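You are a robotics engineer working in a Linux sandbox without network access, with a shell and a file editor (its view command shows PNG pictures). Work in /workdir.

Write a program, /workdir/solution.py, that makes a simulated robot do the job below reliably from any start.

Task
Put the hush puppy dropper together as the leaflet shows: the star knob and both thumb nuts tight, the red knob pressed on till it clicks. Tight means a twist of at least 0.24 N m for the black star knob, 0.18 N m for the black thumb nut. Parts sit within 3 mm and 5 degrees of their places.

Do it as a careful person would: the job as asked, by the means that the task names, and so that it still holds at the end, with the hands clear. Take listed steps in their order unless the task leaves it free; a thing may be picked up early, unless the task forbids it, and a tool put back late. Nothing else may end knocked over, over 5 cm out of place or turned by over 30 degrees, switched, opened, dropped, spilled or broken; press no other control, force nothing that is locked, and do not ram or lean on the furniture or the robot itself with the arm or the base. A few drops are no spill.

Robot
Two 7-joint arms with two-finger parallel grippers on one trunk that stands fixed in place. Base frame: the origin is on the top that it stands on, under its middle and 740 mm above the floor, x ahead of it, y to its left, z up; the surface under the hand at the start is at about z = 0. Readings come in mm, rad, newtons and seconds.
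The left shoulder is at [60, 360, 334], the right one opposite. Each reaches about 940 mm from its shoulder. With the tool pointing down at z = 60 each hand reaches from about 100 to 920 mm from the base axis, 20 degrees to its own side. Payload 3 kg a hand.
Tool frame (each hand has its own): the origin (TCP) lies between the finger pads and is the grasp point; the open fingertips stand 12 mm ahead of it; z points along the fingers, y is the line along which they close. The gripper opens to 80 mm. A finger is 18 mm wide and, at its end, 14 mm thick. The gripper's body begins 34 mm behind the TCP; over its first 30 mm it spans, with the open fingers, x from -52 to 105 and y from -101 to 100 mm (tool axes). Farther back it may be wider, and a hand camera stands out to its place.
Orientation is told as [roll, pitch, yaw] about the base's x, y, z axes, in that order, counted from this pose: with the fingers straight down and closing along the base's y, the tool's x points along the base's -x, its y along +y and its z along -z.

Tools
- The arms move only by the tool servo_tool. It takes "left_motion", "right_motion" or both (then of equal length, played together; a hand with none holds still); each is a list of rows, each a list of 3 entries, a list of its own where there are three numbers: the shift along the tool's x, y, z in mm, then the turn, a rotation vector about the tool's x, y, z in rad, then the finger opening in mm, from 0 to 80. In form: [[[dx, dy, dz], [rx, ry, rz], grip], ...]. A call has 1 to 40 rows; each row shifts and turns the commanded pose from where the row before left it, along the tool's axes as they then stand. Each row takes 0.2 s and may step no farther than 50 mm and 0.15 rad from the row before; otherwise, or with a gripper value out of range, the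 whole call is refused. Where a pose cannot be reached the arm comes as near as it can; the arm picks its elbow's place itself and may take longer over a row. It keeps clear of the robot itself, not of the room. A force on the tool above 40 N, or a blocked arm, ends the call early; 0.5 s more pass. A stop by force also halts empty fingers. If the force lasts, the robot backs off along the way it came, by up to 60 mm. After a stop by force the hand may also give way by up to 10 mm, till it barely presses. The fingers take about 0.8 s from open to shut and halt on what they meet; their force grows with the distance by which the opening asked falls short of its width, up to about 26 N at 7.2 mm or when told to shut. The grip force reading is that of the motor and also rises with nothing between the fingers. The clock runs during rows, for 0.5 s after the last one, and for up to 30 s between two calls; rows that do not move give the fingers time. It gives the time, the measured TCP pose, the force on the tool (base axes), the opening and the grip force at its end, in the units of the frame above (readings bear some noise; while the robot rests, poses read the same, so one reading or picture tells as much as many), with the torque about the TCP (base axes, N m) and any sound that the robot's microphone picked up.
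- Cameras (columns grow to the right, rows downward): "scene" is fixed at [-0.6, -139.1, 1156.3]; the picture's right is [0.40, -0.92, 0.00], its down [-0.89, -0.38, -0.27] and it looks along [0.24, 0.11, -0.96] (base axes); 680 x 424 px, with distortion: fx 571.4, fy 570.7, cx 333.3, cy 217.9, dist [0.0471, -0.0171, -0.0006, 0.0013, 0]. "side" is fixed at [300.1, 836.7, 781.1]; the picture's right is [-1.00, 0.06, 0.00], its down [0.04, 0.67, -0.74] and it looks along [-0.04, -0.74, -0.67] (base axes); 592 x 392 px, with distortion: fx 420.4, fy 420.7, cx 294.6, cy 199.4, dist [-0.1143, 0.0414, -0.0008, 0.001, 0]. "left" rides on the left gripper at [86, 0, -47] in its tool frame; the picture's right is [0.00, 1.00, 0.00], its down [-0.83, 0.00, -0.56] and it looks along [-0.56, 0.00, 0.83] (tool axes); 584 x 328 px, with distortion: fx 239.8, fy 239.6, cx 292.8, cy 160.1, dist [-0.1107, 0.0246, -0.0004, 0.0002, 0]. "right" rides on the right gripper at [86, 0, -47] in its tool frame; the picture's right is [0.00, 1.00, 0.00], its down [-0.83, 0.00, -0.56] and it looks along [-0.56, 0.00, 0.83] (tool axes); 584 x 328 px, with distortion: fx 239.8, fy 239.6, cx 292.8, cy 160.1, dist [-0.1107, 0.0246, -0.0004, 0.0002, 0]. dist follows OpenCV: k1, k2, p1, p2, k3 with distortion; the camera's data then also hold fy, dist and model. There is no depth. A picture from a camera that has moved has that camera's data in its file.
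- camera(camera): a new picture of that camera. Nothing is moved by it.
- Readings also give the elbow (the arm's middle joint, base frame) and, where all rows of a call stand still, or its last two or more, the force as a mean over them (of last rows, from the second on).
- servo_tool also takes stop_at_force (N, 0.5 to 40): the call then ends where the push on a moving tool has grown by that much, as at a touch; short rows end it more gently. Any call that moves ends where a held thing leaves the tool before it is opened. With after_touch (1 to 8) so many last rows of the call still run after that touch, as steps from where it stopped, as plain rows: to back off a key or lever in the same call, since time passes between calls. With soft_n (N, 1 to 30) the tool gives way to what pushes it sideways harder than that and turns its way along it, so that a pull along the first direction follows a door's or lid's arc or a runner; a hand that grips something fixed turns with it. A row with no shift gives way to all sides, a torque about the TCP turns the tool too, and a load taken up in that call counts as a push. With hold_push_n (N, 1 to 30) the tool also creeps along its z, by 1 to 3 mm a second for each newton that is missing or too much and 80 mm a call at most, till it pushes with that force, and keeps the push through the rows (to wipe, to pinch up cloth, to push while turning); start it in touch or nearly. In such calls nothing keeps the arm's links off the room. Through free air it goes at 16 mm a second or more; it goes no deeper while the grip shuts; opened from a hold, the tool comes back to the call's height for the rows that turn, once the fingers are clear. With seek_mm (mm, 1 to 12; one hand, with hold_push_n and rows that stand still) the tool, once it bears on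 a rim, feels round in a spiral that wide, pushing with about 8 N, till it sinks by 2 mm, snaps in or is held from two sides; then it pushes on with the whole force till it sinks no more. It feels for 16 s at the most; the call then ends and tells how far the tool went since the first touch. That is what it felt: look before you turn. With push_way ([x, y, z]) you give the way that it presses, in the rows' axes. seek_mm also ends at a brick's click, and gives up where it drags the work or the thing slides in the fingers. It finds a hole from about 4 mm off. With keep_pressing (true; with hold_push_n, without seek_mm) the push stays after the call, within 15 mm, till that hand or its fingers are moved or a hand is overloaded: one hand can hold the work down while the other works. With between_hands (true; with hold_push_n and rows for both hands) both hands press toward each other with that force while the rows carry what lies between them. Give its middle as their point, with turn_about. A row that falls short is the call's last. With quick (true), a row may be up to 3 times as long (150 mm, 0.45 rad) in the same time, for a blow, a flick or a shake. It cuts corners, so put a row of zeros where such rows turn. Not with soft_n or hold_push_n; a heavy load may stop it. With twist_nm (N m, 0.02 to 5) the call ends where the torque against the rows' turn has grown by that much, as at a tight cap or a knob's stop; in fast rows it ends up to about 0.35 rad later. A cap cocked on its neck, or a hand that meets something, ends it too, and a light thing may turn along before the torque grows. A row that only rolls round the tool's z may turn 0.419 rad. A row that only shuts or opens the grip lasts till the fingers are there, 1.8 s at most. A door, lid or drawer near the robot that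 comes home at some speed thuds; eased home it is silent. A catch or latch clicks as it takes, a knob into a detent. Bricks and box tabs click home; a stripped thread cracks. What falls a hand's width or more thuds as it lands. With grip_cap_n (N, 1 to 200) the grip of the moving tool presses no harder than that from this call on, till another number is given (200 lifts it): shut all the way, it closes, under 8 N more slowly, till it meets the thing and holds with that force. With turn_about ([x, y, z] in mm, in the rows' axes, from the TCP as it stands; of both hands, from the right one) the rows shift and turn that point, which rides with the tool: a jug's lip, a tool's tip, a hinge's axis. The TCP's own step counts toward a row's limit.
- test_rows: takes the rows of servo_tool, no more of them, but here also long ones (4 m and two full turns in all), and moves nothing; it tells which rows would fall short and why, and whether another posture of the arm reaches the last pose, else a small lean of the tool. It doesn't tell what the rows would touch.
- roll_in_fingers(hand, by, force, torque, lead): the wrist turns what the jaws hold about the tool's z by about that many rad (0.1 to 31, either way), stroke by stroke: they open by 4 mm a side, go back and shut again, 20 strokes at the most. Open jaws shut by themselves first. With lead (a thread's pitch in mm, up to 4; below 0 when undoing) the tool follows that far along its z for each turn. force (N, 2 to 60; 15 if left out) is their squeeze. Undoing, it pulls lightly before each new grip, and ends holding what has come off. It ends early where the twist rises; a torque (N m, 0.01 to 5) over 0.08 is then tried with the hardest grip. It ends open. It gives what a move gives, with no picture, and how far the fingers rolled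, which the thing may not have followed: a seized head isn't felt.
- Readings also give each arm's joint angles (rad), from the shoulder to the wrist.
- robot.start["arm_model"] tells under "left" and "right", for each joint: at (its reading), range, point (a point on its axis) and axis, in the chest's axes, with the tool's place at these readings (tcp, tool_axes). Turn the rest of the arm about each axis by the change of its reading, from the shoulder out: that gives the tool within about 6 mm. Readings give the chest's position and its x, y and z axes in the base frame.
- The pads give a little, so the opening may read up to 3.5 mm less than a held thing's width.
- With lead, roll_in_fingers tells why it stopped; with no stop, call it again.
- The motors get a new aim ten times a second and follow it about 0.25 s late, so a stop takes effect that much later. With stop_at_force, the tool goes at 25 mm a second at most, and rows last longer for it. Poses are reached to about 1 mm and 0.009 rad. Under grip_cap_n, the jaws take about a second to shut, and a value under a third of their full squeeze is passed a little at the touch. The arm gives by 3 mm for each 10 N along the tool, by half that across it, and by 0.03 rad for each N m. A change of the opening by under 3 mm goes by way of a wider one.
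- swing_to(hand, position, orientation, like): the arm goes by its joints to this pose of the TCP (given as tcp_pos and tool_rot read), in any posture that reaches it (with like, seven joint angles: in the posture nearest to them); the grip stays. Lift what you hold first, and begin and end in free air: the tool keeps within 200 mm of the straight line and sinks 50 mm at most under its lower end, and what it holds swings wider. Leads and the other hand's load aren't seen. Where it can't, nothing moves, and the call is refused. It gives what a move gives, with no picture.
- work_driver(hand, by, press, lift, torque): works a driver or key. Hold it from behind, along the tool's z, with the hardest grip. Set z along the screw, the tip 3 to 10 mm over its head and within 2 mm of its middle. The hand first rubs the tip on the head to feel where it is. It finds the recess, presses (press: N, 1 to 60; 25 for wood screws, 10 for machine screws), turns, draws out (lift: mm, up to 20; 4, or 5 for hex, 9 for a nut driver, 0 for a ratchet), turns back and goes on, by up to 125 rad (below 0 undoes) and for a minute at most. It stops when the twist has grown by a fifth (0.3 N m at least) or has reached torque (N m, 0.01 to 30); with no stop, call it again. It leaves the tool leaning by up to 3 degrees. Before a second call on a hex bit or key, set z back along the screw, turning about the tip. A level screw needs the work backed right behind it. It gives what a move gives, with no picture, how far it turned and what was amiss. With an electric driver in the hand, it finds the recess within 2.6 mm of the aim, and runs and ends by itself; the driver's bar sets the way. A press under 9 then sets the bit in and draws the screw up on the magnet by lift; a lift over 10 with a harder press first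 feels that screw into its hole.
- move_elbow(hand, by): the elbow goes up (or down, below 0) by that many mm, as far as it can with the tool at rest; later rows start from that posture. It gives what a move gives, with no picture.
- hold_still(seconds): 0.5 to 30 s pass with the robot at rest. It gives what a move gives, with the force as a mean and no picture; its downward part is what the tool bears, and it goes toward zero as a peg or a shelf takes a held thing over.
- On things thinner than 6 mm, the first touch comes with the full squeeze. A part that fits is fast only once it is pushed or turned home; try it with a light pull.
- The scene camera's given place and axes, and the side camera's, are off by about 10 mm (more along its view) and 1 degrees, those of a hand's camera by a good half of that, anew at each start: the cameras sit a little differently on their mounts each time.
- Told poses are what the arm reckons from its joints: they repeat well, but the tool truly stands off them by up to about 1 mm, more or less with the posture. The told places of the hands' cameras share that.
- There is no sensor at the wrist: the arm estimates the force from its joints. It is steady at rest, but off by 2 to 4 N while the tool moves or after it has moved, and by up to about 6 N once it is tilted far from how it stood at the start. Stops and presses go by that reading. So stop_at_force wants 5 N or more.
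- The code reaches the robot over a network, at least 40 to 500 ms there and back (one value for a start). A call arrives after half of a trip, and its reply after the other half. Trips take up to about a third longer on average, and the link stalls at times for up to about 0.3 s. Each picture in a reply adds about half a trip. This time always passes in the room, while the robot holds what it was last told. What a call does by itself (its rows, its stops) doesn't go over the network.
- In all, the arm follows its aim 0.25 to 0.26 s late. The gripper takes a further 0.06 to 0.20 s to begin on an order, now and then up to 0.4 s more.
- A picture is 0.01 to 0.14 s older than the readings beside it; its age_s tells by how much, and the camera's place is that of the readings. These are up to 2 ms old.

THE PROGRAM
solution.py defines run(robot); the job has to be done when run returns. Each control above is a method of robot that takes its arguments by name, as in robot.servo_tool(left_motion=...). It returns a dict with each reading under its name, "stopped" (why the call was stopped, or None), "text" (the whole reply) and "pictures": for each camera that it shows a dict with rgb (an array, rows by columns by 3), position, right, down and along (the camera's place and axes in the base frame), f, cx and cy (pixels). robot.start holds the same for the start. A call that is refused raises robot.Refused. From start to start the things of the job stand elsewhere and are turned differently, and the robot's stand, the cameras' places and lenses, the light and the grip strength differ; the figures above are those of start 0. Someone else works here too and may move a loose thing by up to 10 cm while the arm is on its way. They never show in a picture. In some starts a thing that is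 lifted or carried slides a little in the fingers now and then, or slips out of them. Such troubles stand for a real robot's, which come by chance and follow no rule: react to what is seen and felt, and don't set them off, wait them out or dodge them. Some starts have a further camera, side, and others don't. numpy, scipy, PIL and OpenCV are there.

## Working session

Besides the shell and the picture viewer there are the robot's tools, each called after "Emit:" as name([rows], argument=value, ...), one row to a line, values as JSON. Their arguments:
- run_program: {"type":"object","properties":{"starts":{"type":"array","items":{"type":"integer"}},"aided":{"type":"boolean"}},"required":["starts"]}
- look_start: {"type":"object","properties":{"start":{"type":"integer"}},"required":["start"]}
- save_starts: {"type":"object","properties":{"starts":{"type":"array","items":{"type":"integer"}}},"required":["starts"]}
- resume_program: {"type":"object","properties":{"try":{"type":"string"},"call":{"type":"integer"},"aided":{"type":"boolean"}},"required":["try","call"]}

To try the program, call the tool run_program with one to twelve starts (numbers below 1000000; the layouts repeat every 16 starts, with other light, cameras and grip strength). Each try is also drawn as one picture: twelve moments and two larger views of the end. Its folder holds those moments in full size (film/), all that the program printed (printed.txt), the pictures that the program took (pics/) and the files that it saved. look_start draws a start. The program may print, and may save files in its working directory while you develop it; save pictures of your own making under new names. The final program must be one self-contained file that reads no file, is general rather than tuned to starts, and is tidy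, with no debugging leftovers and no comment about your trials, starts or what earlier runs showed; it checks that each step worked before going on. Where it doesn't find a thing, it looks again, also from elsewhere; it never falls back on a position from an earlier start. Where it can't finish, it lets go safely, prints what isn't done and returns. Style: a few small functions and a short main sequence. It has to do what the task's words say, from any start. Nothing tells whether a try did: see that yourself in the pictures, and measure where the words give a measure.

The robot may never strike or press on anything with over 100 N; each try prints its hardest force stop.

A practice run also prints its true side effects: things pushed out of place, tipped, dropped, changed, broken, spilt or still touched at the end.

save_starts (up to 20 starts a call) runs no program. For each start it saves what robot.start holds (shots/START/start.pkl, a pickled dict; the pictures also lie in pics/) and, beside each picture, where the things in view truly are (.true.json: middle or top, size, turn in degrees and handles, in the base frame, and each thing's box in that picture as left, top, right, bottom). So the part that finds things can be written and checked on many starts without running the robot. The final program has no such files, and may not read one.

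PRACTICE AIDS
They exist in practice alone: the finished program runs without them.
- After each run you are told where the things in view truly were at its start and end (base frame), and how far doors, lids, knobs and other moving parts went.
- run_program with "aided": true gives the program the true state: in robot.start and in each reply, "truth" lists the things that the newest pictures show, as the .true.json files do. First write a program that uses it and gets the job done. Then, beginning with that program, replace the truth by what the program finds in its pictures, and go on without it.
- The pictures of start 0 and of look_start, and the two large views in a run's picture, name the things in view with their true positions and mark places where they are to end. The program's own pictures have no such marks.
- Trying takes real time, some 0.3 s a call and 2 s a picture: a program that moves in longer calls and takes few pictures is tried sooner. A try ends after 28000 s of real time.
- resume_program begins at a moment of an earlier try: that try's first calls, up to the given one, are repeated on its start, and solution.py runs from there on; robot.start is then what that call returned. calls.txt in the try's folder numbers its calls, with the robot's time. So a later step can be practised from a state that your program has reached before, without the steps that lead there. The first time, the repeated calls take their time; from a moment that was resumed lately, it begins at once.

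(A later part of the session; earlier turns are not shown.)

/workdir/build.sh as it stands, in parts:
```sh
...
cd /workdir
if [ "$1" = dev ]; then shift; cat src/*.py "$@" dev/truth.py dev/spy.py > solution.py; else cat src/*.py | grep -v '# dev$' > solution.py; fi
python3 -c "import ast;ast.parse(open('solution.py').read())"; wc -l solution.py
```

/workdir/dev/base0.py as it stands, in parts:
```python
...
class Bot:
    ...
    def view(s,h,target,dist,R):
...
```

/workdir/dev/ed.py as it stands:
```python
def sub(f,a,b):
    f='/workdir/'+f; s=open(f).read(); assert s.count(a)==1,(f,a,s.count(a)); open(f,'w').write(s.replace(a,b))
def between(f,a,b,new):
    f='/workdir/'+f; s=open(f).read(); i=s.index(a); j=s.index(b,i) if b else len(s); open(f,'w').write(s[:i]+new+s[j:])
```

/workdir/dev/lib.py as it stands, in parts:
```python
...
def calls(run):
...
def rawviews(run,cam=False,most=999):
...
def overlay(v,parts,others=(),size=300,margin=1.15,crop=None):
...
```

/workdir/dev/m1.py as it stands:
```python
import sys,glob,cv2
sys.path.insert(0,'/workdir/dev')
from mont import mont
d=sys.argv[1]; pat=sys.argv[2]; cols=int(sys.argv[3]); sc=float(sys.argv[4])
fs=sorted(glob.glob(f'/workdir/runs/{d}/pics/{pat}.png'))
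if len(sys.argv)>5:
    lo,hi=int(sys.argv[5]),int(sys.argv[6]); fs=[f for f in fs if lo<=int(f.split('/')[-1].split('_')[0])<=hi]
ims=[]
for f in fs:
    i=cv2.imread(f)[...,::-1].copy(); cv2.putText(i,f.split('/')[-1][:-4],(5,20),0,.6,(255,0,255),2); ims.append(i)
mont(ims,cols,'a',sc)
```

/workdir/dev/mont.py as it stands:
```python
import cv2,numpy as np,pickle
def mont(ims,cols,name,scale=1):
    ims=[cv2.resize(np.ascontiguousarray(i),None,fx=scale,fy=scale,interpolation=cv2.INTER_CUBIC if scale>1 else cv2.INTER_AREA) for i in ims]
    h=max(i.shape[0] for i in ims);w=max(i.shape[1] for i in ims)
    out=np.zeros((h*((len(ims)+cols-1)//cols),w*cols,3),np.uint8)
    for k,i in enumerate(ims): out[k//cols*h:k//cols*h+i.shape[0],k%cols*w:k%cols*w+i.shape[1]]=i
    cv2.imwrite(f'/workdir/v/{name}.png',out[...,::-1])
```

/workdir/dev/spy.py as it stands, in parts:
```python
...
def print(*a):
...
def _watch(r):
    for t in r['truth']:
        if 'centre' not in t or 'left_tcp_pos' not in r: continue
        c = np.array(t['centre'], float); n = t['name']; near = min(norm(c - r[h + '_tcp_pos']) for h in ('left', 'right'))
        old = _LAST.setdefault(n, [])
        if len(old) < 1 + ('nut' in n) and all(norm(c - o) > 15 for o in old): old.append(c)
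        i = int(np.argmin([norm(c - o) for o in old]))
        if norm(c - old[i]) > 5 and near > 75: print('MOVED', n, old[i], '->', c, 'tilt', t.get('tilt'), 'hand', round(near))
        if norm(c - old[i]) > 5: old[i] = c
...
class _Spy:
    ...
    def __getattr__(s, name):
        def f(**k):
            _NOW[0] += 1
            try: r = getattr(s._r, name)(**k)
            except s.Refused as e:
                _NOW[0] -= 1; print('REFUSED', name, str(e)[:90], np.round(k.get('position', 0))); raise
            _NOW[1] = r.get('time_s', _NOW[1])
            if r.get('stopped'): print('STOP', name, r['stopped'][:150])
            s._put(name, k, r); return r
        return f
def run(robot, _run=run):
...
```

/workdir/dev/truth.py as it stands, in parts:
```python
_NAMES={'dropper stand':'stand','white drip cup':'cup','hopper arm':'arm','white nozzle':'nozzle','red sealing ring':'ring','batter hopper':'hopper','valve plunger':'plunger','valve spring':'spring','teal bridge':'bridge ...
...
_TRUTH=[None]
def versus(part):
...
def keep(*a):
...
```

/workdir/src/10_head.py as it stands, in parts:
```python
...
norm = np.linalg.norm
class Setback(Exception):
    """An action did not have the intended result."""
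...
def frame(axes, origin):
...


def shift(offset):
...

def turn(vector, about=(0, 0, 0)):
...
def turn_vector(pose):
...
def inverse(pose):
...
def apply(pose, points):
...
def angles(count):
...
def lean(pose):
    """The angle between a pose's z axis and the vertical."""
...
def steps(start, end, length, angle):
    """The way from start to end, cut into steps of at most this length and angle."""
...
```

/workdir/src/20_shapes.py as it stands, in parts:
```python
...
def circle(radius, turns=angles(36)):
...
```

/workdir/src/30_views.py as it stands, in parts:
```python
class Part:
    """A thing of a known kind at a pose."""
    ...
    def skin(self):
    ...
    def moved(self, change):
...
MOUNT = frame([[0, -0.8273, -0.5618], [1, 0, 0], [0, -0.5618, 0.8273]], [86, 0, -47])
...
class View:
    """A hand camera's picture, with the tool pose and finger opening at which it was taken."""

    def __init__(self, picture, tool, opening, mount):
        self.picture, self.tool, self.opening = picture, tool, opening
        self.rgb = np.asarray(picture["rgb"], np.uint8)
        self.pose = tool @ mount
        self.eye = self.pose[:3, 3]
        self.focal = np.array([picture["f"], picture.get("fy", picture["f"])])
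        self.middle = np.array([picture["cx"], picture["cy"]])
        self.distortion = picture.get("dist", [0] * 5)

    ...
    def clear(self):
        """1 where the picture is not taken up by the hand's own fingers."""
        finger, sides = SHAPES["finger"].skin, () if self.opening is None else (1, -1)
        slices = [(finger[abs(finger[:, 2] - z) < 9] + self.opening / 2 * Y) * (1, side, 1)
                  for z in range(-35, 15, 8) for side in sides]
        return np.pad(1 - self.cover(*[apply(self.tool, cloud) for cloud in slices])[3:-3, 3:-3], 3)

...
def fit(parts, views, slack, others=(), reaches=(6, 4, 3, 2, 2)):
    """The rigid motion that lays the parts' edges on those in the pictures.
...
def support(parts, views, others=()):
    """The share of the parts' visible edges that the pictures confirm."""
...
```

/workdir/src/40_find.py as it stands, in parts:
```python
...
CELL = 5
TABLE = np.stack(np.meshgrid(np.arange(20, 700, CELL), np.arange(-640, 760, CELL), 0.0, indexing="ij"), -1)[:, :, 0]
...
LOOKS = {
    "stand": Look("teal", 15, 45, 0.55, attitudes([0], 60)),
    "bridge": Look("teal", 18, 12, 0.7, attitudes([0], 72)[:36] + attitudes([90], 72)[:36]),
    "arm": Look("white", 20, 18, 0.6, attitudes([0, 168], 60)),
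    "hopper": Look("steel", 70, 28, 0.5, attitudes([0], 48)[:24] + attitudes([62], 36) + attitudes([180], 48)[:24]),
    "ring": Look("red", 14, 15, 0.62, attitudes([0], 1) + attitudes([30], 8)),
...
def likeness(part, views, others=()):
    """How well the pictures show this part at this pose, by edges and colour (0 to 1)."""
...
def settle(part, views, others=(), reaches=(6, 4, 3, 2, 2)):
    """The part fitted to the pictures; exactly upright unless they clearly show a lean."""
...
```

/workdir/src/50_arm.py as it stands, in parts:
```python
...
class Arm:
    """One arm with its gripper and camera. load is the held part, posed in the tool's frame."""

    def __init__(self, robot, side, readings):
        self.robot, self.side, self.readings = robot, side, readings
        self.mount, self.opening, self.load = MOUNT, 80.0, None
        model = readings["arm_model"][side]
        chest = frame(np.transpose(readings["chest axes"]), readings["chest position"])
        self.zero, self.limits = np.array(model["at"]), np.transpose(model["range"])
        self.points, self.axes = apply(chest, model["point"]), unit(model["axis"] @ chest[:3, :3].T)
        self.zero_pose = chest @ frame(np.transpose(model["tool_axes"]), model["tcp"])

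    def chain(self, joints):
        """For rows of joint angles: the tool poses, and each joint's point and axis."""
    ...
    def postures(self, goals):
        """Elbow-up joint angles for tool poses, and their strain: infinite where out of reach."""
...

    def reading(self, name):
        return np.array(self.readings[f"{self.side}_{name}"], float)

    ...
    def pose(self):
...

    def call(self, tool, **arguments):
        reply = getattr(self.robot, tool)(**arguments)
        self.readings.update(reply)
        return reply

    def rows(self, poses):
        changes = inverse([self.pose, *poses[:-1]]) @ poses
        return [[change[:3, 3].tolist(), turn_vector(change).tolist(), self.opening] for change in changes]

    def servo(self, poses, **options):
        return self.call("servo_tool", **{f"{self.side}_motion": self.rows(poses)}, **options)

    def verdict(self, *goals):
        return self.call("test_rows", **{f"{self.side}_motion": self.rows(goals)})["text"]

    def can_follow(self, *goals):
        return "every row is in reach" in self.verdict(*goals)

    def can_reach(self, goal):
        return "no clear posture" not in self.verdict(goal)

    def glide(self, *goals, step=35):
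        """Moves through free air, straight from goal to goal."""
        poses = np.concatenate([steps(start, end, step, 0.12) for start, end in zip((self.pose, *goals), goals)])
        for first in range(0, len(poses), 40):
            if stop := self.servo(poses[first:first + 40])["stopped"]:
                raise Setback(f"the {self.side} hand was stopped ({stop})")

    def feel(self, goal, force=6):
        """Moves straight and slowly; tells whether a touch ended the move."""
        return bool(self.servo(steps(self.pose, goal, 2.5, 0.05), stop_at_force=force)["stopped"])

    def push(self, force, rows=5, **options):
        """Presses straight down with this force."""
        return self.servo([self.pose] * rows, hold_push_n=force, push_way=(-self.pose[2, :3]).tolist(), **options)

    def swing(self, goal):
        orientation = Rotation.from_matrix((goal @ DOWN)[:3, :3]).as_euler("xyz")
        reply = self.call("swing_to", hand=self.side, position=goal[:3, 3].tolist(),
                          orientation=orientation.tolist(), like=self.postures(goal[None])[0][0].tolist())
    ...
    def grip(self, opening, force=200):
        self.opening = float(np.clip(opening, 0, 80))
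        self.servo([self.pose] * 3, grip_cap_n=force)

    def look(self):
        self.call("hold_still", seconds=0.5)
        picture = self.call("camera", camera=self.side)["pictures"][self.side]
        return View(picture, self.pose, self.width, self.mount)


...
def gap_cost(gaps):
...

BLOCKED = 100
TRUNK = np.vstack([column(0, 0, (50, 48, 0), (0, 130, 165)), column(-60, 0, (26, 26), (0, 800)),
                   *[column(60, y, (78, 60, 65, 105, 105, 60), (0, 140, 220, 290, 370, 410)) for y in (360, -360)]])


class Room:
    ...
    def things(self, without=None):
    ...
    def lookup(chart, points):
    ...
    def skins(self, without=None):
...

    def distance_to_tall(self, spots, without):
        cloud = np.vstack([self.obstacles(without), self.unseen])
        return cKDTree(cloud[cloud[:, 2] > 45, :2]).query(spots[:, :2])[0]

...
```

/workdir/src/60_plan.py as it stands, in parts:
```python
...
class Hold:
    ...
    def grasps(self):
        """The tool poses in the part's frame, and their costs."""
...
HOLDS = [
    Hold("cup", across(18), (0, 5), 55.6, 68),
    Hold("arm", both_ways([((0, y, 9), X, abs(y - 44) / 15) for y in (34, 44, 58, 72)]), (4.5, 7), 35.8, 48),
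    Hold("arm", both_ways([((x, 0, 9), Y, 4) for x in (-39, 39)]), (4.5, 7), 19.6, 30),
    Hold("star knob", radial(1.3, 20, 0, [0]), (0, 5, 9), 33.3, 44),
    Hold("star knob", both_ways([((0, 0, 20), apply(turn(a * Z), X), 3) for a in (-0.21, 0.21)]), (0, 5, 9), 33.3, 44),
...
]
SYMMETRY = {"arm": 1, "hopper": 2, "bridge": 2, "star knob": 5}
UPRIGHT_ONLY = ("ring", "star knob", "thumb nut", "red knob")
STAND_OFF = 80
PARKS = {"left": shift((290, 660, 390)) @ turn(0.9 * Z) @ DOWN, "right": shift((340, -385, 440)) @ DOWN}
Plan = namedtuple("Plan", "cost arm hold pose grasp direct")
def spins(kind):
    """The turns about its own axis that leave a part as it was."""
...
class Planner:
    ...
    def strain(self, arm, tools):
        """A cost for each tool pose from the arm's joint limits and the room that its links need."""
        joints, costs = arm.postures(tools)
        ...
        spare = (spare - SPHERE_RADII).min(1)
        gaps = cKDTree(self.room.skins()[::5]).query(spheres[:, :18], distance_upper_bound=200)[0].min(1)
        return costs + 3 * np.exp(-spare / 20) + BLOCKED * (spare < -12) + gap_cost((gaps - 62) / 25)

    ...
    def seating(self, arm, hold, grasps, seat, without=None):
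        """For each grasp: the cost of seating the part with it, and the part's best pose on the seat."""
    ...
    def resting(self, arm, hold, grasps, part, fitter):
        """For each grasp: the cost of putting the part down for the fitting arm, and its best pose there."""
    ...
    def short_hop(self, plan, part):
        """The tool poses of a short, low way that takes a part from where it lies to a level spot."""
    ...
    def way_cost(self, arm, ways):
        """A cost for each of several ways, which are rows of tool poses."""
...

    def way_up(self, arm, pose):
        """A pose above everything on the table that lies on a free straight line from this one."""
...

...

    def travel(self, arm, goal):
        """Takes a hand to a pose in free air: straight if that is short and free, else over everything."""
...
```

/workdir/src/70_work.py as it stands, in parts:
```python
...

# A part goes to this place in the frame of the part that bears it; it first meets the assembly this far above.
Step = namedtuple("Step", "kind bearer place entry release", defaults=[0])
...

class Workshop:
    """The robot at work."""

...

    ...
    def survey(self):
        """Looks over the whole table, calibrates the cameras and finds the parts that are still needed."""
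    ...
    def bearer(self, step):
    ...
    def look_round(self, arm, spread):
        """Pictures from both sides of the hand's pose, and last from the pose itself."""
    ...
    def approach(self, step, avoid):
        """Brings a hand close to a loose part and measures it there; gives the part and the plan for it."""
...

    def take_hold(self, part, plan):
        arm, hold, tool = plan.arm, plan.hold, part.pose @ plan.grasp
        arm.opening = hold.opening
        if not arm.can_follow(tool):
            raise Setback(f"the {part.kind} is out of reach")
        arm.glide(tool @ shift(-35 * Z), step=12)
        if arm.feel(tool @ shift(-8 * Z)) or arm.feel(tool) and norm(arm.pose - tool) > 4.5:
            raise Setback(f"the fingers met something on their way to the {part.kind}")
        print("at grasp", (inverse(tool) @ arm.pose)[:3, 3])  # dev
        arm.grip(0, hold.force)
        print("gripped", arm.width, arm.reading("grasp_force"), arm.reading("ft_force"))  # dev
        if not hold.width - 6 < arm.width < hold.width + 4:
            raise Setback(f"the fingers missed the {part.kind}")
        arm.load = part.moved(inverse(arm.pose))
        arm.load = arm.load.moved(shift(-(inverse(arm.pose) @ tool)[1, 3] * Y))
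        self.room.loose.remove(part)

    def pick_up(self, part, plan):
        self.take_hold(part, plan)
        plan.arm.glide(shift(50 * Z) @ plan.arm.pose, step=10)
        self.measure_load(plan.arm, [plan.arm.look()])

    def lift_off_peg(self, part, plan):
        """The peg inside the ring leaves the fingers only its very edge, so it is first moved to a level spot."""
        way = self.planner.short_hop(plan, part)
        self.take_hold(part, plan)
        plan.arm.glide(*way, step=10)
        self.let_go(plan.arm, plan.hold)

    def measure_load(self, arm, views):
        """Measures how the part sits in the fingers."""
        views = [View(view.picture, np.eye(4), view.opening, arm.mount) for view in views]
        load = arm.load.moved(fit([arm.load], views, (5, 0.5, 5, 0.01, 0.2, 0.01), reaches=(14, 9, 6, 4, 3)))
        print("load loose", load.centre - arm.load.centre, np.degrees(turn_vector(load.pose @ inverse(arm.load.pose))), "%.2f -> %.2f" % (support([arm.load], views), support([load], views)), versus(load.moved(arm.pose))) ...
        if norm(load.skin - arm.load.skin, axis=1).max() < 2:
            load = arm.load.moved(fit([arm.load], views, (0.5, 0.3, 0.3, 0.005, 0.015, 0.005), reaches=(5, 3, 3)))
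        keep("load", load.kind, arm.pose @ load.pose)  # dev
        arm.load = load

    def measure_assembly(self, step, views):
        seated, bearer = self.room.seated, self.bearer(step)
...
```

```bash
cd /workdir && python3 - <<'EOF'
exec(open('/workdir/dev/lib.py').read())
C=calls('019_start2'); print([(n[:3],r['left_wrist_torque'][2]) for n,k,r in C])
for run,h,rng in(('017_start6','right',(636,638,639,640,641,642,643,723,724,725,726,727,728)),('017_start10','left',(604,606,607,608,609,610))):
    C=calls(run)
    for i in rng:
        n,k,r=C[i]; p=np.array(r[h+'_tcp_pos']); t=min((t for t in r['truth'] if 'nut' in t['name']),key=lambda t:norm(t['centre']-p))
        print(i,n[:5],p,'w',r[h+'_gripper_width'],'tz',r[h+'_wrist_torque'][2],t['centre'],t['yaw'],t['tilt'],t['foot_top_z'])
EOF
python3 dev/m1.py 017_start6 '*right' 2 1 0 999 >/dev/null; ls runs/017_start6/pics | grep png | tail -22 | tr '\n' ' '
```

```text
[('sta', 0.0), ('ser', -0.31), ('swi', -0.24), ('ser', -0.25), ('ser', -0.07), ('ser', -0.22), ('ser', -0.25), ('swi', -0.25), ('ser', -0.09), ('swi', -0.3), ('ser', -0.12), ('ser', -0.17), ('ser', -0.15), ('ser', -0.27), ('swi', -0.25), ('ser', -0.04)]
636 hold_ [343.  130.  238.9] w 26.5 tz 0.04 [343.0, 130.0, 233.0] 27.0 0 [226.0, 240.0]
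638 servo [343.1 129.5 225.2] w 26.5 tz 0.06 [343.0, 129.0, 219.0] 27.0 1 [212.0, 226.0]
639 servo [343.7 131.3 224.2] w 25.5 tz 0.01 [343.0, 129.0, 219.0] 15.0 2 [211.0, 226.0]
640 roll_ [341.6 132.  224.8] w 40.6 tz 0.0 [341.0, 131.0, 217.0] 76.0 0 [210.0, 224.0]
641 roll_ [340.3 129.7 221.1] w 40.6 tz 0.02 [340.0, 131.0, 214.0] -105.0 0 [207.0, 221.0]
642 roll_ [339.9 129.9 221.1] w 40.3 tz -0.04 [340.0, 131.0, 214.0] 0.0 0 [207.0, 221.0]
643 servo [339.9 129.9 221.1] w 37.7 tz -0.08 [340.0, 131.0, 214.0] 0.0 0 [207.0, 221.0]
723 servo [359.8 268.5 226.6] w 25.2 tz 0.0 [360.0, 268.0, 220.0] 149.0 0 [213.0, 227.0]
724 servo [360.2 272.2 223.2] w 25.5 tz -0.08 [360.0, 272.0, 217.0] 151.0 3 [209.0, 225.0]
725 roll_ [358.4 268.1 220.5] w 40.6 tz 0.06 [358.0, 269.0, 217.0] 151.0 0 [210.0, 224.0]
726 roll_ [359.  269.6 231.1] w 40.0 tz -0.11 [359.0, 267.0, 215.0] 178.0 0 [208.0, 222.0]
727 roll_ [358.1 269.  229.7] w 39.8 tz -0.03 [359.0, 268.0, 214.0] 126.0 0 [207.0, 221.0]
728 servo [358.  269.  229.7] w 37.7 tz -0.03 [359.0, 268.0, 214.0] 126.0 0 [207.0, 221.0]
604 hold_ [317.2 140.5 240. ] w 26.6 tz -0.05 [318.0, 141.0, 234.0] 100.0 1 [226.0, 241.0]
606 servo [317.8 140.6 225.8] w 26.6 tz -0.21 [318.0, 140.0, 220.0] 101.0 0 [213.0, 227.0]
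607 servo [317.5 138.7 223. ] w 25.6 tz -0.36 [318.0, 137.0, 217.0] 104.0 3 [209.0, 225.0]
608 roll_ [315.  141.5 218.6] w 40.7 tz -0.17 [316.0, 141.0, 217.0] 107.0 0 [210.0, 224.0]
609 roll_ [314.4 144.3 220.2] w 39.6 tz -0.17 [315.0, 143.0, 215.0] 85.0 0 [208.0, 222.0]
610 roll_ [318.7 140.7 219.3] w 0.0 tz -0.05 [297.0, 156.0, 220.0] 108.0 10 [210.0, 231.0]
674_right.png 678_right.png 681_right.png 685_right.png 698_right.png 702_right.png 705_right.png 712_right.png 716_right.png 724_right.png 728_right.png 739_right.png 744_right.png 747_right.png 755_right.png 762_right.png 766_right.png 770_right.png 774_right.png 787_right.png 791_right.png 794_right.png 
```

```bash
cd /workdir && cat > dev/t19.py <<'EOF'
exec(open('/workdir/dev/lib.py').read())
for run in sys.argv[1:]:
    C=calls(run); out=[]
    for n in range(2,12):
        fn=f'/workdir/runs/{run}/ck{n}.pkl'
        if not os.path.exists(fn): break
        i=pickle.load(open(fn,'rb'))['call']; T={t['name']:t for _,_,r in C[i-8:i+1] for t in r.get('truth',[])}
        s,a=T['dropper stand'],T['hopper arm']; out.append(f"{n}:{s['yaw']:.0f}/{a['yaw']-s['yaw']:+.0f}")
    print(run,*out)
EOF
python3 dev/t19.py 017_start{0,5,6,8,10,12}; for s in 0 5 6 8 10 12; do grep -e felt -e sought runs/017_start$s/log.txt | sed 's/^\[[0-9 ]*\] //; s/  */ /g; s/\[ /[/g; s/ \]/]/g; s/\] \[.*/]/' | tr '\n' ' '; echo; done
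```

```text
017_start0 2:-86/-1 3:-86/-1 4:-86/-1 5:-86/-1
017_start5 2:88/+0 3:88/+0 4:88/+0 5:88/+0 6:88/+0 7:88/+0 8:88/+0 9:88/+0
017_start6 2:-98/+3 3:-99/+2 4:-99/+2 5:-99/+2 6:-99/+2 7:-99/+2 8:-99/+2 9:-99/+2 10:-99/+2 11:-99/+2
017_start8 2:91/+1 3:91/+1 4:91/+1
017_start10 2:-91/+1 3:-92/+0 4:-92/+1 5:-92/+1 6:-92/+1 7:-92/+0 8:-92/+0 9:-92/+0 10:-92/-3 11:-92/+3
017_start12 2:-103/+0 3:-102/+0 4:-102/+0 5:-102/+0
felt [0.29 0.53 1.62] felt [-0.42 -0.03 0.55] felt [-1.23 -0.12 14.61] sought [-2.03 1.18 9.81] felt [0.71 0.08 0.47] felt [0.17 -0.49 11.8] 
felt [0.14 0.44 3.77] sought [-2.36 1.74 3.17] felt [0.01 0.12 1.02] felt [1.2 -0.25 14.3] sought [1.3 -1.85 10.1] felt [0.3 0.09 2.32] sought [0.5 0.99 1.72] felt [0.13 -0.04 12.72] felt [0.76 -0.27 1.16] felt [0.39 0.51 -1.09] felt [0.07 0.1 6.19] felt [-0.19 -0.21 0.35] 
felt [0.39 -0.14 2.02] sought [-0.61 -1.54 1.72] felt [0.22 -0.17 2.15] sought [-1.18 -2.47 1.95] felt [-0.4 0.06 8.39] sought [0.2 -4.24 8.29] felt [0.06 -0.04 1.08] felt [-0.23 -0.16 12.2] felt [-0.53 -0.82 0.75] felt [-0.39 0.23 -2.16] felt [-0.88 -0.42 3.49] felt [0.84 -0.04 -0.14] felt [0.09 -0.54 5.04] sought [0.69 1.26 4.04] felt [0.09 0.45 5.93] sought [0.49 4.15 2.53] 
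felt [0.39 0.11 1.23] felt [-0.69 0.37 0.86] felt [0.74 1.55 9.67] sought [0.74 2.45 9.67] felt [0.1 0.46 0.8] 
felt [0.09 0.68 1.33] felt [-0.29 0.05 10.09] sought [-0.69 1.25 -5.31] felt [0.16 -0.93 9.43] sought [0.56 -1.63 9.33] felt [0.55 -0.64 0.82] felt [0.02 0.28 13.42] felt [0.25 -0.49 0.01] felt [-0.12 0.32 0.65] felt [-0.31 -0.51 4.07] felt [0.13 -0.02 0.54] felt [0.67 -0.35 5.75] sought [0.37 -2.25 2.95] felt [0.05 0.97 5.02] sought [0.65 2.57 0.72] felt [0.54 0.11 0.19] 
felt [-0.34 0.58 1.5] felt [0.01 -0.08 0.92] felt [0.06 0.67 13.41] sought [-0.24 4.67 9.61] felt [0.03 -0.31 0.87] felt [0.32 -0.11 12.18] 
```

```bash
cd /workdir
cat > /tmp/e.py <<'EOF'
exec(open('/workdir/dev/ed.py').read())
A='src/50_arm.py'; P='src/60_plan.py'
sub(A,'''load is the held part, posed in the tool's frame."""''','''load is the part that it has in a hold, posed in the tool's frame."""''')
sub(A,'self.mount, self.opening, self.load = MOUNT, 80.0, None','self.mount, self.opening, self.load, self.hold = MOUNT, 80.0, None, None')
sub(A,'''    def reading(self''','''    def elbow_edge(self, joints):
        """The least y that the elbow takes up."""
        _, points, axes = self.chain(joints)
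        return points[:, 3, 1] - 60 * abs(axes[:, 3, 1]) - 65

    def reading(self''')
between(A,'    def call(self','    def rows(','''    def call(self, tool, **arguments):
        try:
            reply = getattr(self.robot, tool)(**arguments)
        except self.robot.Refused as refusal:
            raise Setback(f"a move of the {self.side} arm was refused ({refusal})") from None
        self.readings.update(reply)
        if self.load and self.width < self.hold.width / 2:
            self.load = None
            raise Setback(f"the {self.hold.kind} slipped out of the fingers")
        return reply

''')
between(A,'    def verdict(','    def push(','''    def can_follow(self, *goals):
        return "every row is in reach" in self.call("test_rows", **{f"{self.side}_motion": self.rows(goals)})["text"]

    def follow(self, goals, step, **options):
        """Moves straight from goal to goal and tells what stopped it. A load that only slides does not."""
        poses = np.concatenate([steps(start, end, step, 0.12) for start, end in zip((self.pose, *goals), goals)])
        for first in range(0, len(poses), 40):
            stop = self.servo(poses[first:first + 40], **options)["stopped"]
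            if stop and "left the tool" in stop:
                return self.follow(poses[norm(poses - self.pose, axis=(1, 2)).argmin():], step, **options)
            if stop:
                return stop
        return None

    def glide(self, *goals, step=35):
        """Moves through free air."""
        if stop := self.follow(goals, step):
            raise Setback(f"the {self.side} hand was stopped ({stop})")

    def feel(self, goal, force=6):
        """Moves straight and slowly; tells whether a touch ended the move."""
        return bool(self.follow([goal], 2.5, stop_at_force=force))

''')
sub(A,'''    def distance_to_tall(''','''    def headroom(self, tools, load):
        """How far each tool pose has to rise for the hand and its load to be well above everything."""
        cloud = np.vstack([self.skins(), self.unseen[(self.risk > 1) | (self.unseen[:, 2] < 90)]])
        tops = np.full(TABLE.shape[:2], 35.0 if load else 140.0 if self.bare.any() else 250.0)
        cells = np.ravel_multi_index(((cloud - TABLE[0, 0])[:, :2].T / CELL).astype(int), tops.shape, mode="clip")
        np.maximum.at(tops.ravel(), cells, cloud[:, 2])
        body = np.vstack([HAND_UNDERSIDE, load.skin[:100]]) if load else HAND_UNDERSIDE
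        placed = body @ tools[:, :3, :3].transpose(0, 2, 1) + tools[:, None, :3, 3]
        return (self.lookup(ndimage.maximum_filter(tops, 17), placed) + 35 - placed[..., 2]).max(1)

    def distance_to_tall(''')
sub(A,'''BLOCKED = 100
''','''BLOCKED = 100
CEILING, RIGHT_WALL = 390, -550
HAND_UNDERSIDE = np.array([*product((0,), (-50, 0, 50), (12,)), *product((-40, 40), (-100, -50, 0, 50, 100), (-34, -110)),
                           *product((105,), (0,), (-34, -95)), *product((-60, 60), (-60, 60), (-170, -250, -330))])
''')
sub(P,'shift((290, 660, 390))','shift((290, 660, CEILING))'); sub(P,'shift((340, -385, 440))','shift((340, -385, CEILING))')
sub(P,'''        return costs + 3 * np.exp(-spare / 20) + BLOCKED * (spare < -12) + gap_cost((gaps - 62) / 25)''','''        costs += gap_cost((gaps - 62) / 25) + gap_cost((arm.elbow_edge(joints) - RIGHT_WALL) / 25)
        return costs + 3 * np.exp(-spare / 20) + BLOCKED * (spare < -12)''')
between(P,'    def way_up(','    def travel(','''    def overhead(self, arm, tools):
        """The tool poses, each raised until it is well above everything."""
        rises = np.minimum(self.room.headroom(tools, arm.load), CEILING - tools[:, 2, 3])
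        return shift(np.outer(np.maximum(rises, 0), Z)) @ tools

    def way_up(self, arm, pose):
        """A pose above everything that lies on a free straight line from this one."""
        righted = pose @ turn(np.cross(Z, -pose[2, :3]) / 2)
        for reach, ends in ((0, [pose]), (90, [pose, righted])):
            offsets = circle(reach, angles(8 if reach else 1))
            tops = self.overhead(arm, np.array([shift((*offset, reach)) @ end for offset in offsets for end in ends]))
            costs = self.way_cost(arm, np.array([between(pose, top, np.linspace(0, 1, 9)) for top in tops]))
            if costs.min() < 1.5:
                break
        return tops[costs.argmin()]

    def crossings(self, arm, goal):
        """Ways over everything to a pose. Each has three stretches; in the second only the wrist rolls."""
        ends, fractions, ways = arm.postures(np.array([arm.pose, goal]))[0], np.linspace(0, 1, 13), []
        for lowest, share in product((min(arm.pose[2, 3], goal[2, 3]), 300), (0.75, 0.5, 1, 0.25, 0)):
            joints = np.tile(ends[0] + share * (ends[1] - ends[0]), (len(fractions), 1))
            joints[:, 6] = np.linspace(*ends[:, 6], len(fractions))
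            roll = arm.chain(joints)[0]
            roll[:, 2, 3] = lowest
            way = np.vstack([between(arm.pose, roll[0], fractions), roll, between(roll[-1], goal, fractions)])
            slopes = cdist(way[:, :2, 3], way[:, :2, 3])
            way[1:-1, 2, 3] = (self.overhead(arm, way)[:, 2, 3] - slopes).max(1)[1:-1]
            ways.append(way)
        return np.array(ways)

    def cruise(self, arm, goal):
        """Crosses in rows, as long swings stray from their line; a swing rolls the wrist with the elbow still."""
        ways = self.crossings(arm, goal)
        costs = self.way_cost(arm, ways) + np.linspace(0, 0.4, len(ways))
        for index in np.argsort(costs):
            if costs[index] < costs.min() + 2 and arm.can_follow(*ways[index]):
                print("cruise", arm.side, index, "%.1f" % costs[index], ways[index][[0, 13, -1], :3, 3].round().tolist())  # dev
                there, roll, onward = np.split(ways[index], 3)
                arm.glide(*there[1:], step=45)
                with suppress(Setback):
                    arm.swing(roll[-1])
                    roll = roll[:0]
                return arm.glide(*roll, *onward[1:], step=45)
        raise Setback(f"the {arm.side} arm finds no way")

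''')
EOF
python3 /tmp/e.py; sed -n '/def travel/,$p' src/60_plan.py
```

```text
    def travel(self, arm, goal):
        """Takes a hand to a pose in free air: straight if that is short and free, else over everything."""
        other = self.other(arm)
        if goal is not self.parks[arm] and norm(other.pose - self.parks[other]) > 10:
            self.travel(other, self.parks[other])
        change = abs(arm.postures(goal[None])[0][0] - arm.reading("joint angles")).max()
        if not (change < 0.7 and self.is_free(arm, goal)):
            start, over = self.way_up(arm, arm.pose), self.way_up(arm, goal)
            if norm(start - arm.pose) > 1:
                arm.glide(start)
            self.cruise(arm, over)
        if norm(goal - arm.pose) > 3:
            arm.glide(goal)
```

```bash
cd /workdir && cat > /tmp/e.py <<'EOF'
exec(open('/workdir/dev/ed.py').read())
A='src/50_arm.py'; P='src/60_plan.py'; V='src/30_views.py'; W='src/70_work.py'
between(A,'''        try:
            reply = getattr''','''        self.readings.update''','''        reply = getattr(self.robot, tool)(**arguments)
''')
sub(A,'return View(picture, self.pose, self.width, self.mount)','return View(picture, self.pose, self.width, self.mount, self.load)')
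between(P,'                with suppress','        raise Setback(f"the {arm.side} arm finds','''                try:
                    arm.swing(roll[-1])
                except arm.robot.Refused:
                    arm.glide(*roll)
                return arm.glide(*onward[1:], step=45)
''')
sub(P,'''            if norm(start - arm.pose) > 1:
                arm.glide(start)
''','''            arm.glide(start)
''')
sub(V,'''with the tool pose and finger opening at which it was taken."""''','''with the tool pose, finger opening and load with which it was taken."""''')
sub(V,'''opening, mount):
        self.picture, self.tool, self.opening = picture, tool, opening''','''opening, mount, load=None):
        self.picture, self.tool, self.opening, self.load = picture, tool, opening, load''')
sub(V,'''by the hand's own fingers."""''','''by the hand's own fingers or its load."""''')
sub(V,'''for z in range(-35, 15, 8) for side in sides]''','''for z in range(-35, 15, 8) for side in sides] + ([self.load.skin] if self.load else [])''')
sub(P,'''"star knob": 5}''','''"star knob": 5}''')
between(W,'# A part goes to','class Workshop','''# A part goes to a place in the frame of the part that bears it. It enters the assembly at one height
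# above that place and is let go at another, from which it falls, is screwed down or is pressed home.
Step = namedtuple("Step", "kind bearer place entry release")
STEPS = [
    Step("cup", "stand", (0, 0, 16), 5, 0),
    Step("arm", "stand", (0, 0, 88), 16, 0),
    Step("star knob", "stand", (0, 105, 104), 13, 8),
    Step("nozzle", "arm", (0, 0, -18), 34, 0),
    Step("ring", "nozzle", (0, 0, 42), 14, 15),
    Step("hopper", "arm", (0, 0, 29), 15, 0),
    Step("plunger", "hopper", (0, 0, -12), 75, 0),
    Step("spring", "plunger", (0, 0, 60), 68, 8),
    Step("bridge", "hopper", (0, 0, 80), 37, 0),
    Step("thumb nut", "hopper", (70, 0, 90), 13, 5),
    Step("thumb nut", "hopper", (-70, 0, 90), 13, 5),
    Step("red knob", "plunger", (0, 0, 116), 12, 1),
]
# A thread's pitch, and a twist in N m that is safely above the one that counts as tight.
THREADS = {"star knob": (1.5, 0.45), "thumb nut": (1.0, 0.35)}


''')
between(W,'    def take_hold(',None,'''    def take_hold(self, part, plan):
        arm, hold, tool = plan.arm, plan.hold, part.pose @ plan.grasp
        if not arm.can_follow(tool):
            raise Setback(f"the {part.kind} is out of reach")
        arm.hold, arm.opening = hold, hold.opening
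        arm.glide(tool @ shift(-35 * Z), step=12)
        if arm.feel(tool @ shift(-8 * Z)) or arm.feel(tool) and norm(arm.pose - tool) > 4.5:
            raise Setback(f"the fingers met something on their way to the {part.kind}")
        print("at grasp", (inverse(tool) @ arm.pose)[:3, 3])  # dev
        arm.grip(0, hold.force)
        print("gripped", arm.width, arm.reading("grasp_force"), arm.reading("ft_force"))  # dev
        if not arm.has_hold():
            raise Setback(f"the fingers missed the {part.kind}")
        arm.load = part.moved(shift(-(inverse(arm.pose) @ tool)[1, 3] * Y) @ inverse(arm.pose))
        self.room.loose.remove(part)

    def let_go(self, arm):
        """Opens the fingers and backs off."""
        if arm.load:
            self.room.loose.insert(0, arm.load.moved(arm.pose))
        arm.load = None
        arm.grip(arm.hold.opening)
        arm.hold = None
        arm.glide(arm.pose @ shift(-np.clip(CEILING - arm.pose[2, 3], 0, STAND_OFF) * Z), step=12)
        arm.opening = 80.0

    def put_down(self, arm, step):
        """Sets the held part on a free spot from which it can be fitted."""
        part = arm.load.moved(arm.pose)
        _, fitter = self.planner.fitter(part, self.seat(step, step.release))
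        [cost], [target] = self.planner.resting(arm, arm.hold, inverse(arm.load.pose)[None], part, fitter)
        print("put down", cost, target[:3, 3], np.degrees(lean(target)))  # dev
        if not cost < BLOCKED:
            raise Setback(f"there is no room to put the {part.kind} down")
        self.travel(arm, shift(50 * Z) @ target @ inverse(arm.load.pose))
        self.measure_load(arm, arm.look())
        arm.glide(shift(20 * Z) @ target @ inverse(arm.load.pose), step=10)
        arm.feel(shift(-4 * Z) @ target @ inverse(arm.load.pose), 5)
        self.let_go(arm)

    def free_hands(self, step):
        for arm in self.arms:
            if arm.load:
                self.put_down(arm, step)
            elif arm.hold:
                self.let_go(arm)

    @staticmethod
    def measure_load(arm, view):
        """Measures how the part sits in the fingers; the grasp's own figure is trusted unless it has slid."""
        views = [View(view.picture, np.eye(4), view.opening, arm.mount)]
        load = arm.load.moved(fit([arm.load], views, (5, 0.5, 5, 0.01, 0.2, 0.01), reaches=(14, 9, 6, 4, 3)))
        print("load loose", load.centre - arm.load.centre, np.degrees(turn_vector(load.pose @ inverse(arm.load.pose))), "%.2f -> %.2f" % (support([arm.load], views), support([load], views)), versus(load.moved(arm.pose)))  # dev
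        if norm(load.skin - arm.load.skin, axis=1).max() < 2:
            load = arm.load.moved(fit([arm.load], views, (0.5, 0.3, 0.3, 0.005, 0.015, 0.005), reaches=(5, 3, 3)))
        keep("load", load.kind, arm.pose @ load.pose, arm.pose @ arm.load.pose)  # dev
        arm.load = load

    def adjust(self, parts, views, slack, reaches=(4, 3, 2)):
        """Corrects the poses of parts that move as one."""
        change = fit(parts, views, slack, [other for other in self.room.things() if other not in parts], reaches)
        print("  adjust", parts[0].kind, len(parts), apply(change, parts[-1].centre) - parts[-1].centre, "%.2f" % support([p.moved(change) for p in parts], views, [other for other in self.room.things() if other not in parts]), versus(parts[0].moved(change)))  # dev
        for part in parts:
            part.pose = change @ part.pose

    def measure_assembly(self, step, views):
        """Measures the whole assembly, then the part that bears this step, as the parts have some play."""
        self.adjust(self.room.seated, views, (5, 5, 2, 1e-4, 1e-4, 0.05), (8, 5, 3, 2))
        slack = (2, 2, 0.3, 0.05, 0.05, 1e-4) if step.bearer == "plunger" else (0.7, 0.7, 0.2, 1e-4, 1e-4, 0.01)
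        self.adjust([self.bearer(step)], views, slack)
        keep("assembly", [(p.kind, p.pose) for p in self.room.seated])  # dev

    def insert(self, arm, step):
        """Lowers the held part onto its place."""
        seat = self.seat(step, step.release)
        [cost], [target] = self.planner.seating(arm, arm.hold, inverse(arm.load.pose)[None], seat)
        if not cost < BLOCKED:
            raise Setback(f"the {step.kind} cannot be seated as it is held")

        def above(height):
            return self.seat(step, height) @ inverse(seat) @ target @ inverse(arm.load.pose)

        def is_in():
            print("felt", (arm.pose - above(0))[:3, 3], arm.reading("ft_force"))  # dev
            return (arm.pose - above(step.release))[2, 3] < 4.5

        self.travel(arm, above(step.entry + 40))
        for _ in range(3):
            views = self.look_round(arm, 45)
            self.measure_load(arm, views[-1])
            self.measure_assembly(step, views)
            arm.glide(above(step.entry + 14), step=15)
            arm.glide(above(step.entry + 6), step=4)
            arm.feel(above(step.release - 3))
            if not is_in():
                arm.push(10, seek_mm=3)
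            if is_in():
                return
            arm.glide(shift((above(step.entry + 40) - arm.pose)[2, 3] * Z) @ arm.pose, step=8)
        raise Setback(f"the {step.kind} does not go in")

    def inspect(self, arm, step, part, highest):
        """Looks whether a part sits on its place, and no more than so far above it."""
        views, others = self.look_round(arm, 50), self.room.things(part)
        self.measure_assembly(step, views)
        seats = self.seat(step) @ spins(part.kind)
        guesses = [part, Part(part.kind, seats[norm(seats - part.pose, axis=(1, 2)).argmin()])]
        part.pose = max((settle(guess, views, others) for guess in guesses), key=lambda seen: likeness(seen, views, others)).pose
        x, y, z = part.centre - apply(seats[norm(seats - part.pose, axis=(1, 2)).argmin()], part.shape.centre)
        print("seated", part.kind, np.array([x, y, z]), "%.2f" % likeness(part, views, others), versus(part)); keep("seated", part.kind, part.pose)  # dev
        return (likeness(part, views, others) > 0.45 * LOOKS[part.kind].sure
                and np.hypot(x, y) < 4 and -4 < z < highest and lean(part.pose) < 0.17)

    def place(self, step, avoid):
        """Takes the step's part one move nearer to its place; tells whether it is there."""
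        part, plan = self.approach(step, avoid)
        arm = self.active = plan.arm
        if part.kind == "ring" and any(norm(part.centre - pegs.pose[:3, 3]) < 15 for pegs in self.room.fixtures):
            # The peg inside the ring leaves the fingers only its very edge, so it is first moved to a level spot.
            way = self.planner.short_hop(plan, part)
            self.take_hold(part, plan)
            avoid.pop()
            arm.glide(*way, step=10)
            self.let_go(arm)
            return False
        self.take_hold(part, plan)
        avoid.pop()
        arm.glide(shift(50 * Z) @ arm.pose, step=10)
        self.measure_load(arm, arm.look())
        if not plan.direct:
            return False
        self.insert(arm, step)
        self.let_go(arm)
        if not self.inspect(arm, step, self.room.loose[0], 3.5 + (step.kind != "ring") * step.release):
            raise Setback(f"the {step.kind} does not sit right")
        self.room.seated.append(self.room.loose.pop(0))
        return True

    def tighten(self, step):
        """Screws the part that was placed last down, stroke by stroke, until it resists with the wanted twist."""
        arm, part, (pitch, twist) = self.active, self.room.seated[-1], THREADS[step.kind]
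        arm.hold = next(hold for hold in HOLDS if hold.kind == part.kind)
        grasp = arm.hold.grasps[0][arm.hold.grasps[1].argmin()]
        poses = frame(turn(np.arctan2(part.pose[1, 0], part.pose[0, 0]) * Z)[:3, :3], self.seat(step, 6 * pitch)[:3, 3]) @ spins(part.kind)
        pose = poses[abs(arm.postures(poses @ grasp)[0][:, 6] - 1.3).argmin()]
        arm.opening = arm.hold.opening
        self.travel(arm, shift(30 * Z) @ pose @ grasp)
        arm.feel(pose @ grasp)
        stroke = 1.2 * np.pi if step.kind == "star knob" else 1.45 * np.pi
        for _ in range(20):
            arm.grip(0)
            probe("shut", arm, part)  # dev
            if not arm.has_hold():
                raise Setback(f"the fingers missed the {part.kind}")
            start = arm.pose
            stop = arm.roll(stroke, pitch, inverse(grasp)[:3, 3], twist_nm=0.25)
            probe("turn", arm, part)  # dev
            if stop:
                break
            arm.grip(arm.hold.opening)
            arm.roll(-stroke, 0, inverse(grasp)[:3, 3])
        staircase(arm, part, grasp)  # dev
        self.let_go(arm)
        return self.inspect(arm, step, part, 2.5)

    def press_home(self, step):
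        """Presses the knob down with the shut fingers until it clicks."""
        arm, part = self.active, self.room.seated[-1]
        arm.grip(0)
        top = shift(self.seat(step, 50)[:3, 3] - arm.pose[:3, 3]) @ arm.pose @ turn(np.cross(Z, -arm.pose[2, :3]))
        arm.glide(shift(12 * Z) @ top, step=10)
        arm.feel(shift(-6 * Z) @ top)
        probe("touch", arm, part)  # dev
        for force in (10, 15, 20, 25, 30):
            heard = arm.push(force, 8).get("heard")
            probe(f"press {force} {heard}", arm, part)  # dev
        for _ in range(4):
            if not heard:
                heard = arm.call("servo_tool", **{f"{arm.side}_motion": [[[0, 0, 0.5], [0, 0, 0], 0]] * 2}).get("heard")
                probe(f"press more {heard}", arm, part)  # dev
        arm.glide(shift(50 * Z) @ top, step=10)
        arm.opening = 80.0
        return self.inspect(arm, step, part, 3)

    def persist(self, action, step, *more):
        """Repeats an action until it has worked."""
        for _ in range(TRIES):
            try:
                self.free_hands(step)
                if action(step, *more):
                    return
            except (Setback, self.arms[0].robot.Refused) as setback:
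                print(f"Setback with the {step.kind}: {setback}")
        raise Setback(f"the {step.kind} could not be fitted")

    def assemble(self, step):
        self.persist(self.place, step, [])
        if step.kind in THREADS:
            self.persist(self.tighten, step)
        elif step.kind == "red knob":
            self.persist(self.press_home, step)


def run(robot):
    workshop = Workshop(robot)
    workshop.survey()
    for step in STEPS:
        workshop.assemble(step)
''')
sub(W,'THREADS = {','TRIES = 8\nTHREADS = {')
sub(A,'''    def look(self''','''    def has_hold(self):
        return max(self.hold.width - 6, self.hold.width / 2) < self.width < self.hold.width + 4

    def roll(self, angle, pitch, about, speed=0.4, **options):
        """Turns the hand about an axis along its fingers, following a thread; tells what stopped it."""
        count = int(abs(angle) / speed) + 1
        rows = [[[0, 0, pitch * angle / count / 2 / np.pi], [0, 0, angle / count], self.opening]] * count
        return self.call("servo_tool", **{f"{self.side}_motion": rows}, turn_about=[*about[:2], 0], **options)["stopped"]

    def look(self''')
sub(A,'self.servo([self.pose] * 3, grip_cap_n=force)','self.servo([self.pose] * 2, grip_cap_n=force)')
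sub('dev/spy.py','''        if len(old) < 1 + ('nut' in n) and all(norm(c - o) > 15 for o in old): old.append(c)
''','''        if 'nut' in n: continue
        if not old: old.append(c)
''')
sub('dev/spy.py','''            if r.get('stopped'): print('STOP', name, r['stopped'][:150])''','''            if r.get('stopped'): print('STOP', name, r['stopped'][:150])
            for key in r:
                if key == 'heard' or 'leant' in key: print('NOTE', key, r[key])''')
EOF
python3 /tmp/e.py && cat >> dev/truth.py <<'EOF'
def probe(tag,arm,part):
    P=[t for t in _TRUTH[0] or [] if _NAMES.get(t['name'])==part.kind]
    t=min(P,key=lambda t:norm(t['centre']-part.centre)) if P else {}
    H=[(t['yaw'],t['tilt']) for t in _TRUTH[0] or [] if t['name'] in('batter hopper',)]
    print('P',tag,arm.pose[:3,3],'q7 %.2f'%arm.reading('joint angles')[6],'yaw %.0f'%np.degrees(arm.reading('tool_rot')[2]),'w',arm.width,arm.reading('ft_force'),arm.reading('wrist_torque')[2],'|',*[t.get(k) for k in('centre','yaw','tilt')],*H)
def staircase(arm,part,grasp):
    about=inverse(grasp)[:3,3]
    for T in globals().get('STAIRS',(0.45,)):
        arm.grip(arm.hold.opening); arm.roll(arm.reading('joint angles')[6]-0.5,0,about); arm.grip(0); probe('pre',arm,part)
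        stop=arm.roll(1.0,0,about,0.05,twist_nm=T); probe(f'T {T} {bool(stop)}',arm,part)
EOF
cat > dev/t20.py <<'EOF'
# in-hand overlays: RUN kinds
exec(open('/workdir/dev/lib.py').read())
def keeps(run):
    f=open(f'/workdir/runs/{run}/keep.pkl','rb'); out=[]
    while True:
        try: out.append(pickle.load(f))
        except Exception: return out
if 'NOMAIN' not in globals():
  ims=[]
  for run in sys.argv[2:]:
    K=keeps(run); M={k[2]:k[3] for k in K if k[1]=='mount'}; V=rawviews(run); seen=set()
    for k in K:
        if k[1]=='load' and k[2].split()[-1] in sys.argv[1] and (k[2] not in seen):
            seen.add(k[2]); v=[v for v in V if v.call<=k[0]][-1]; v=View(v.picture,v.tool,v.opening,M[v.side]); ims.append(overlay(v,[Part(k[2],k[3])],margin=1.3,size=330))
  mont(ims,3,'a',1)
EOF
python3 dev/t20.py nut,knob 017_start10 017_start6 017_start12
```

```text
(no output)
```

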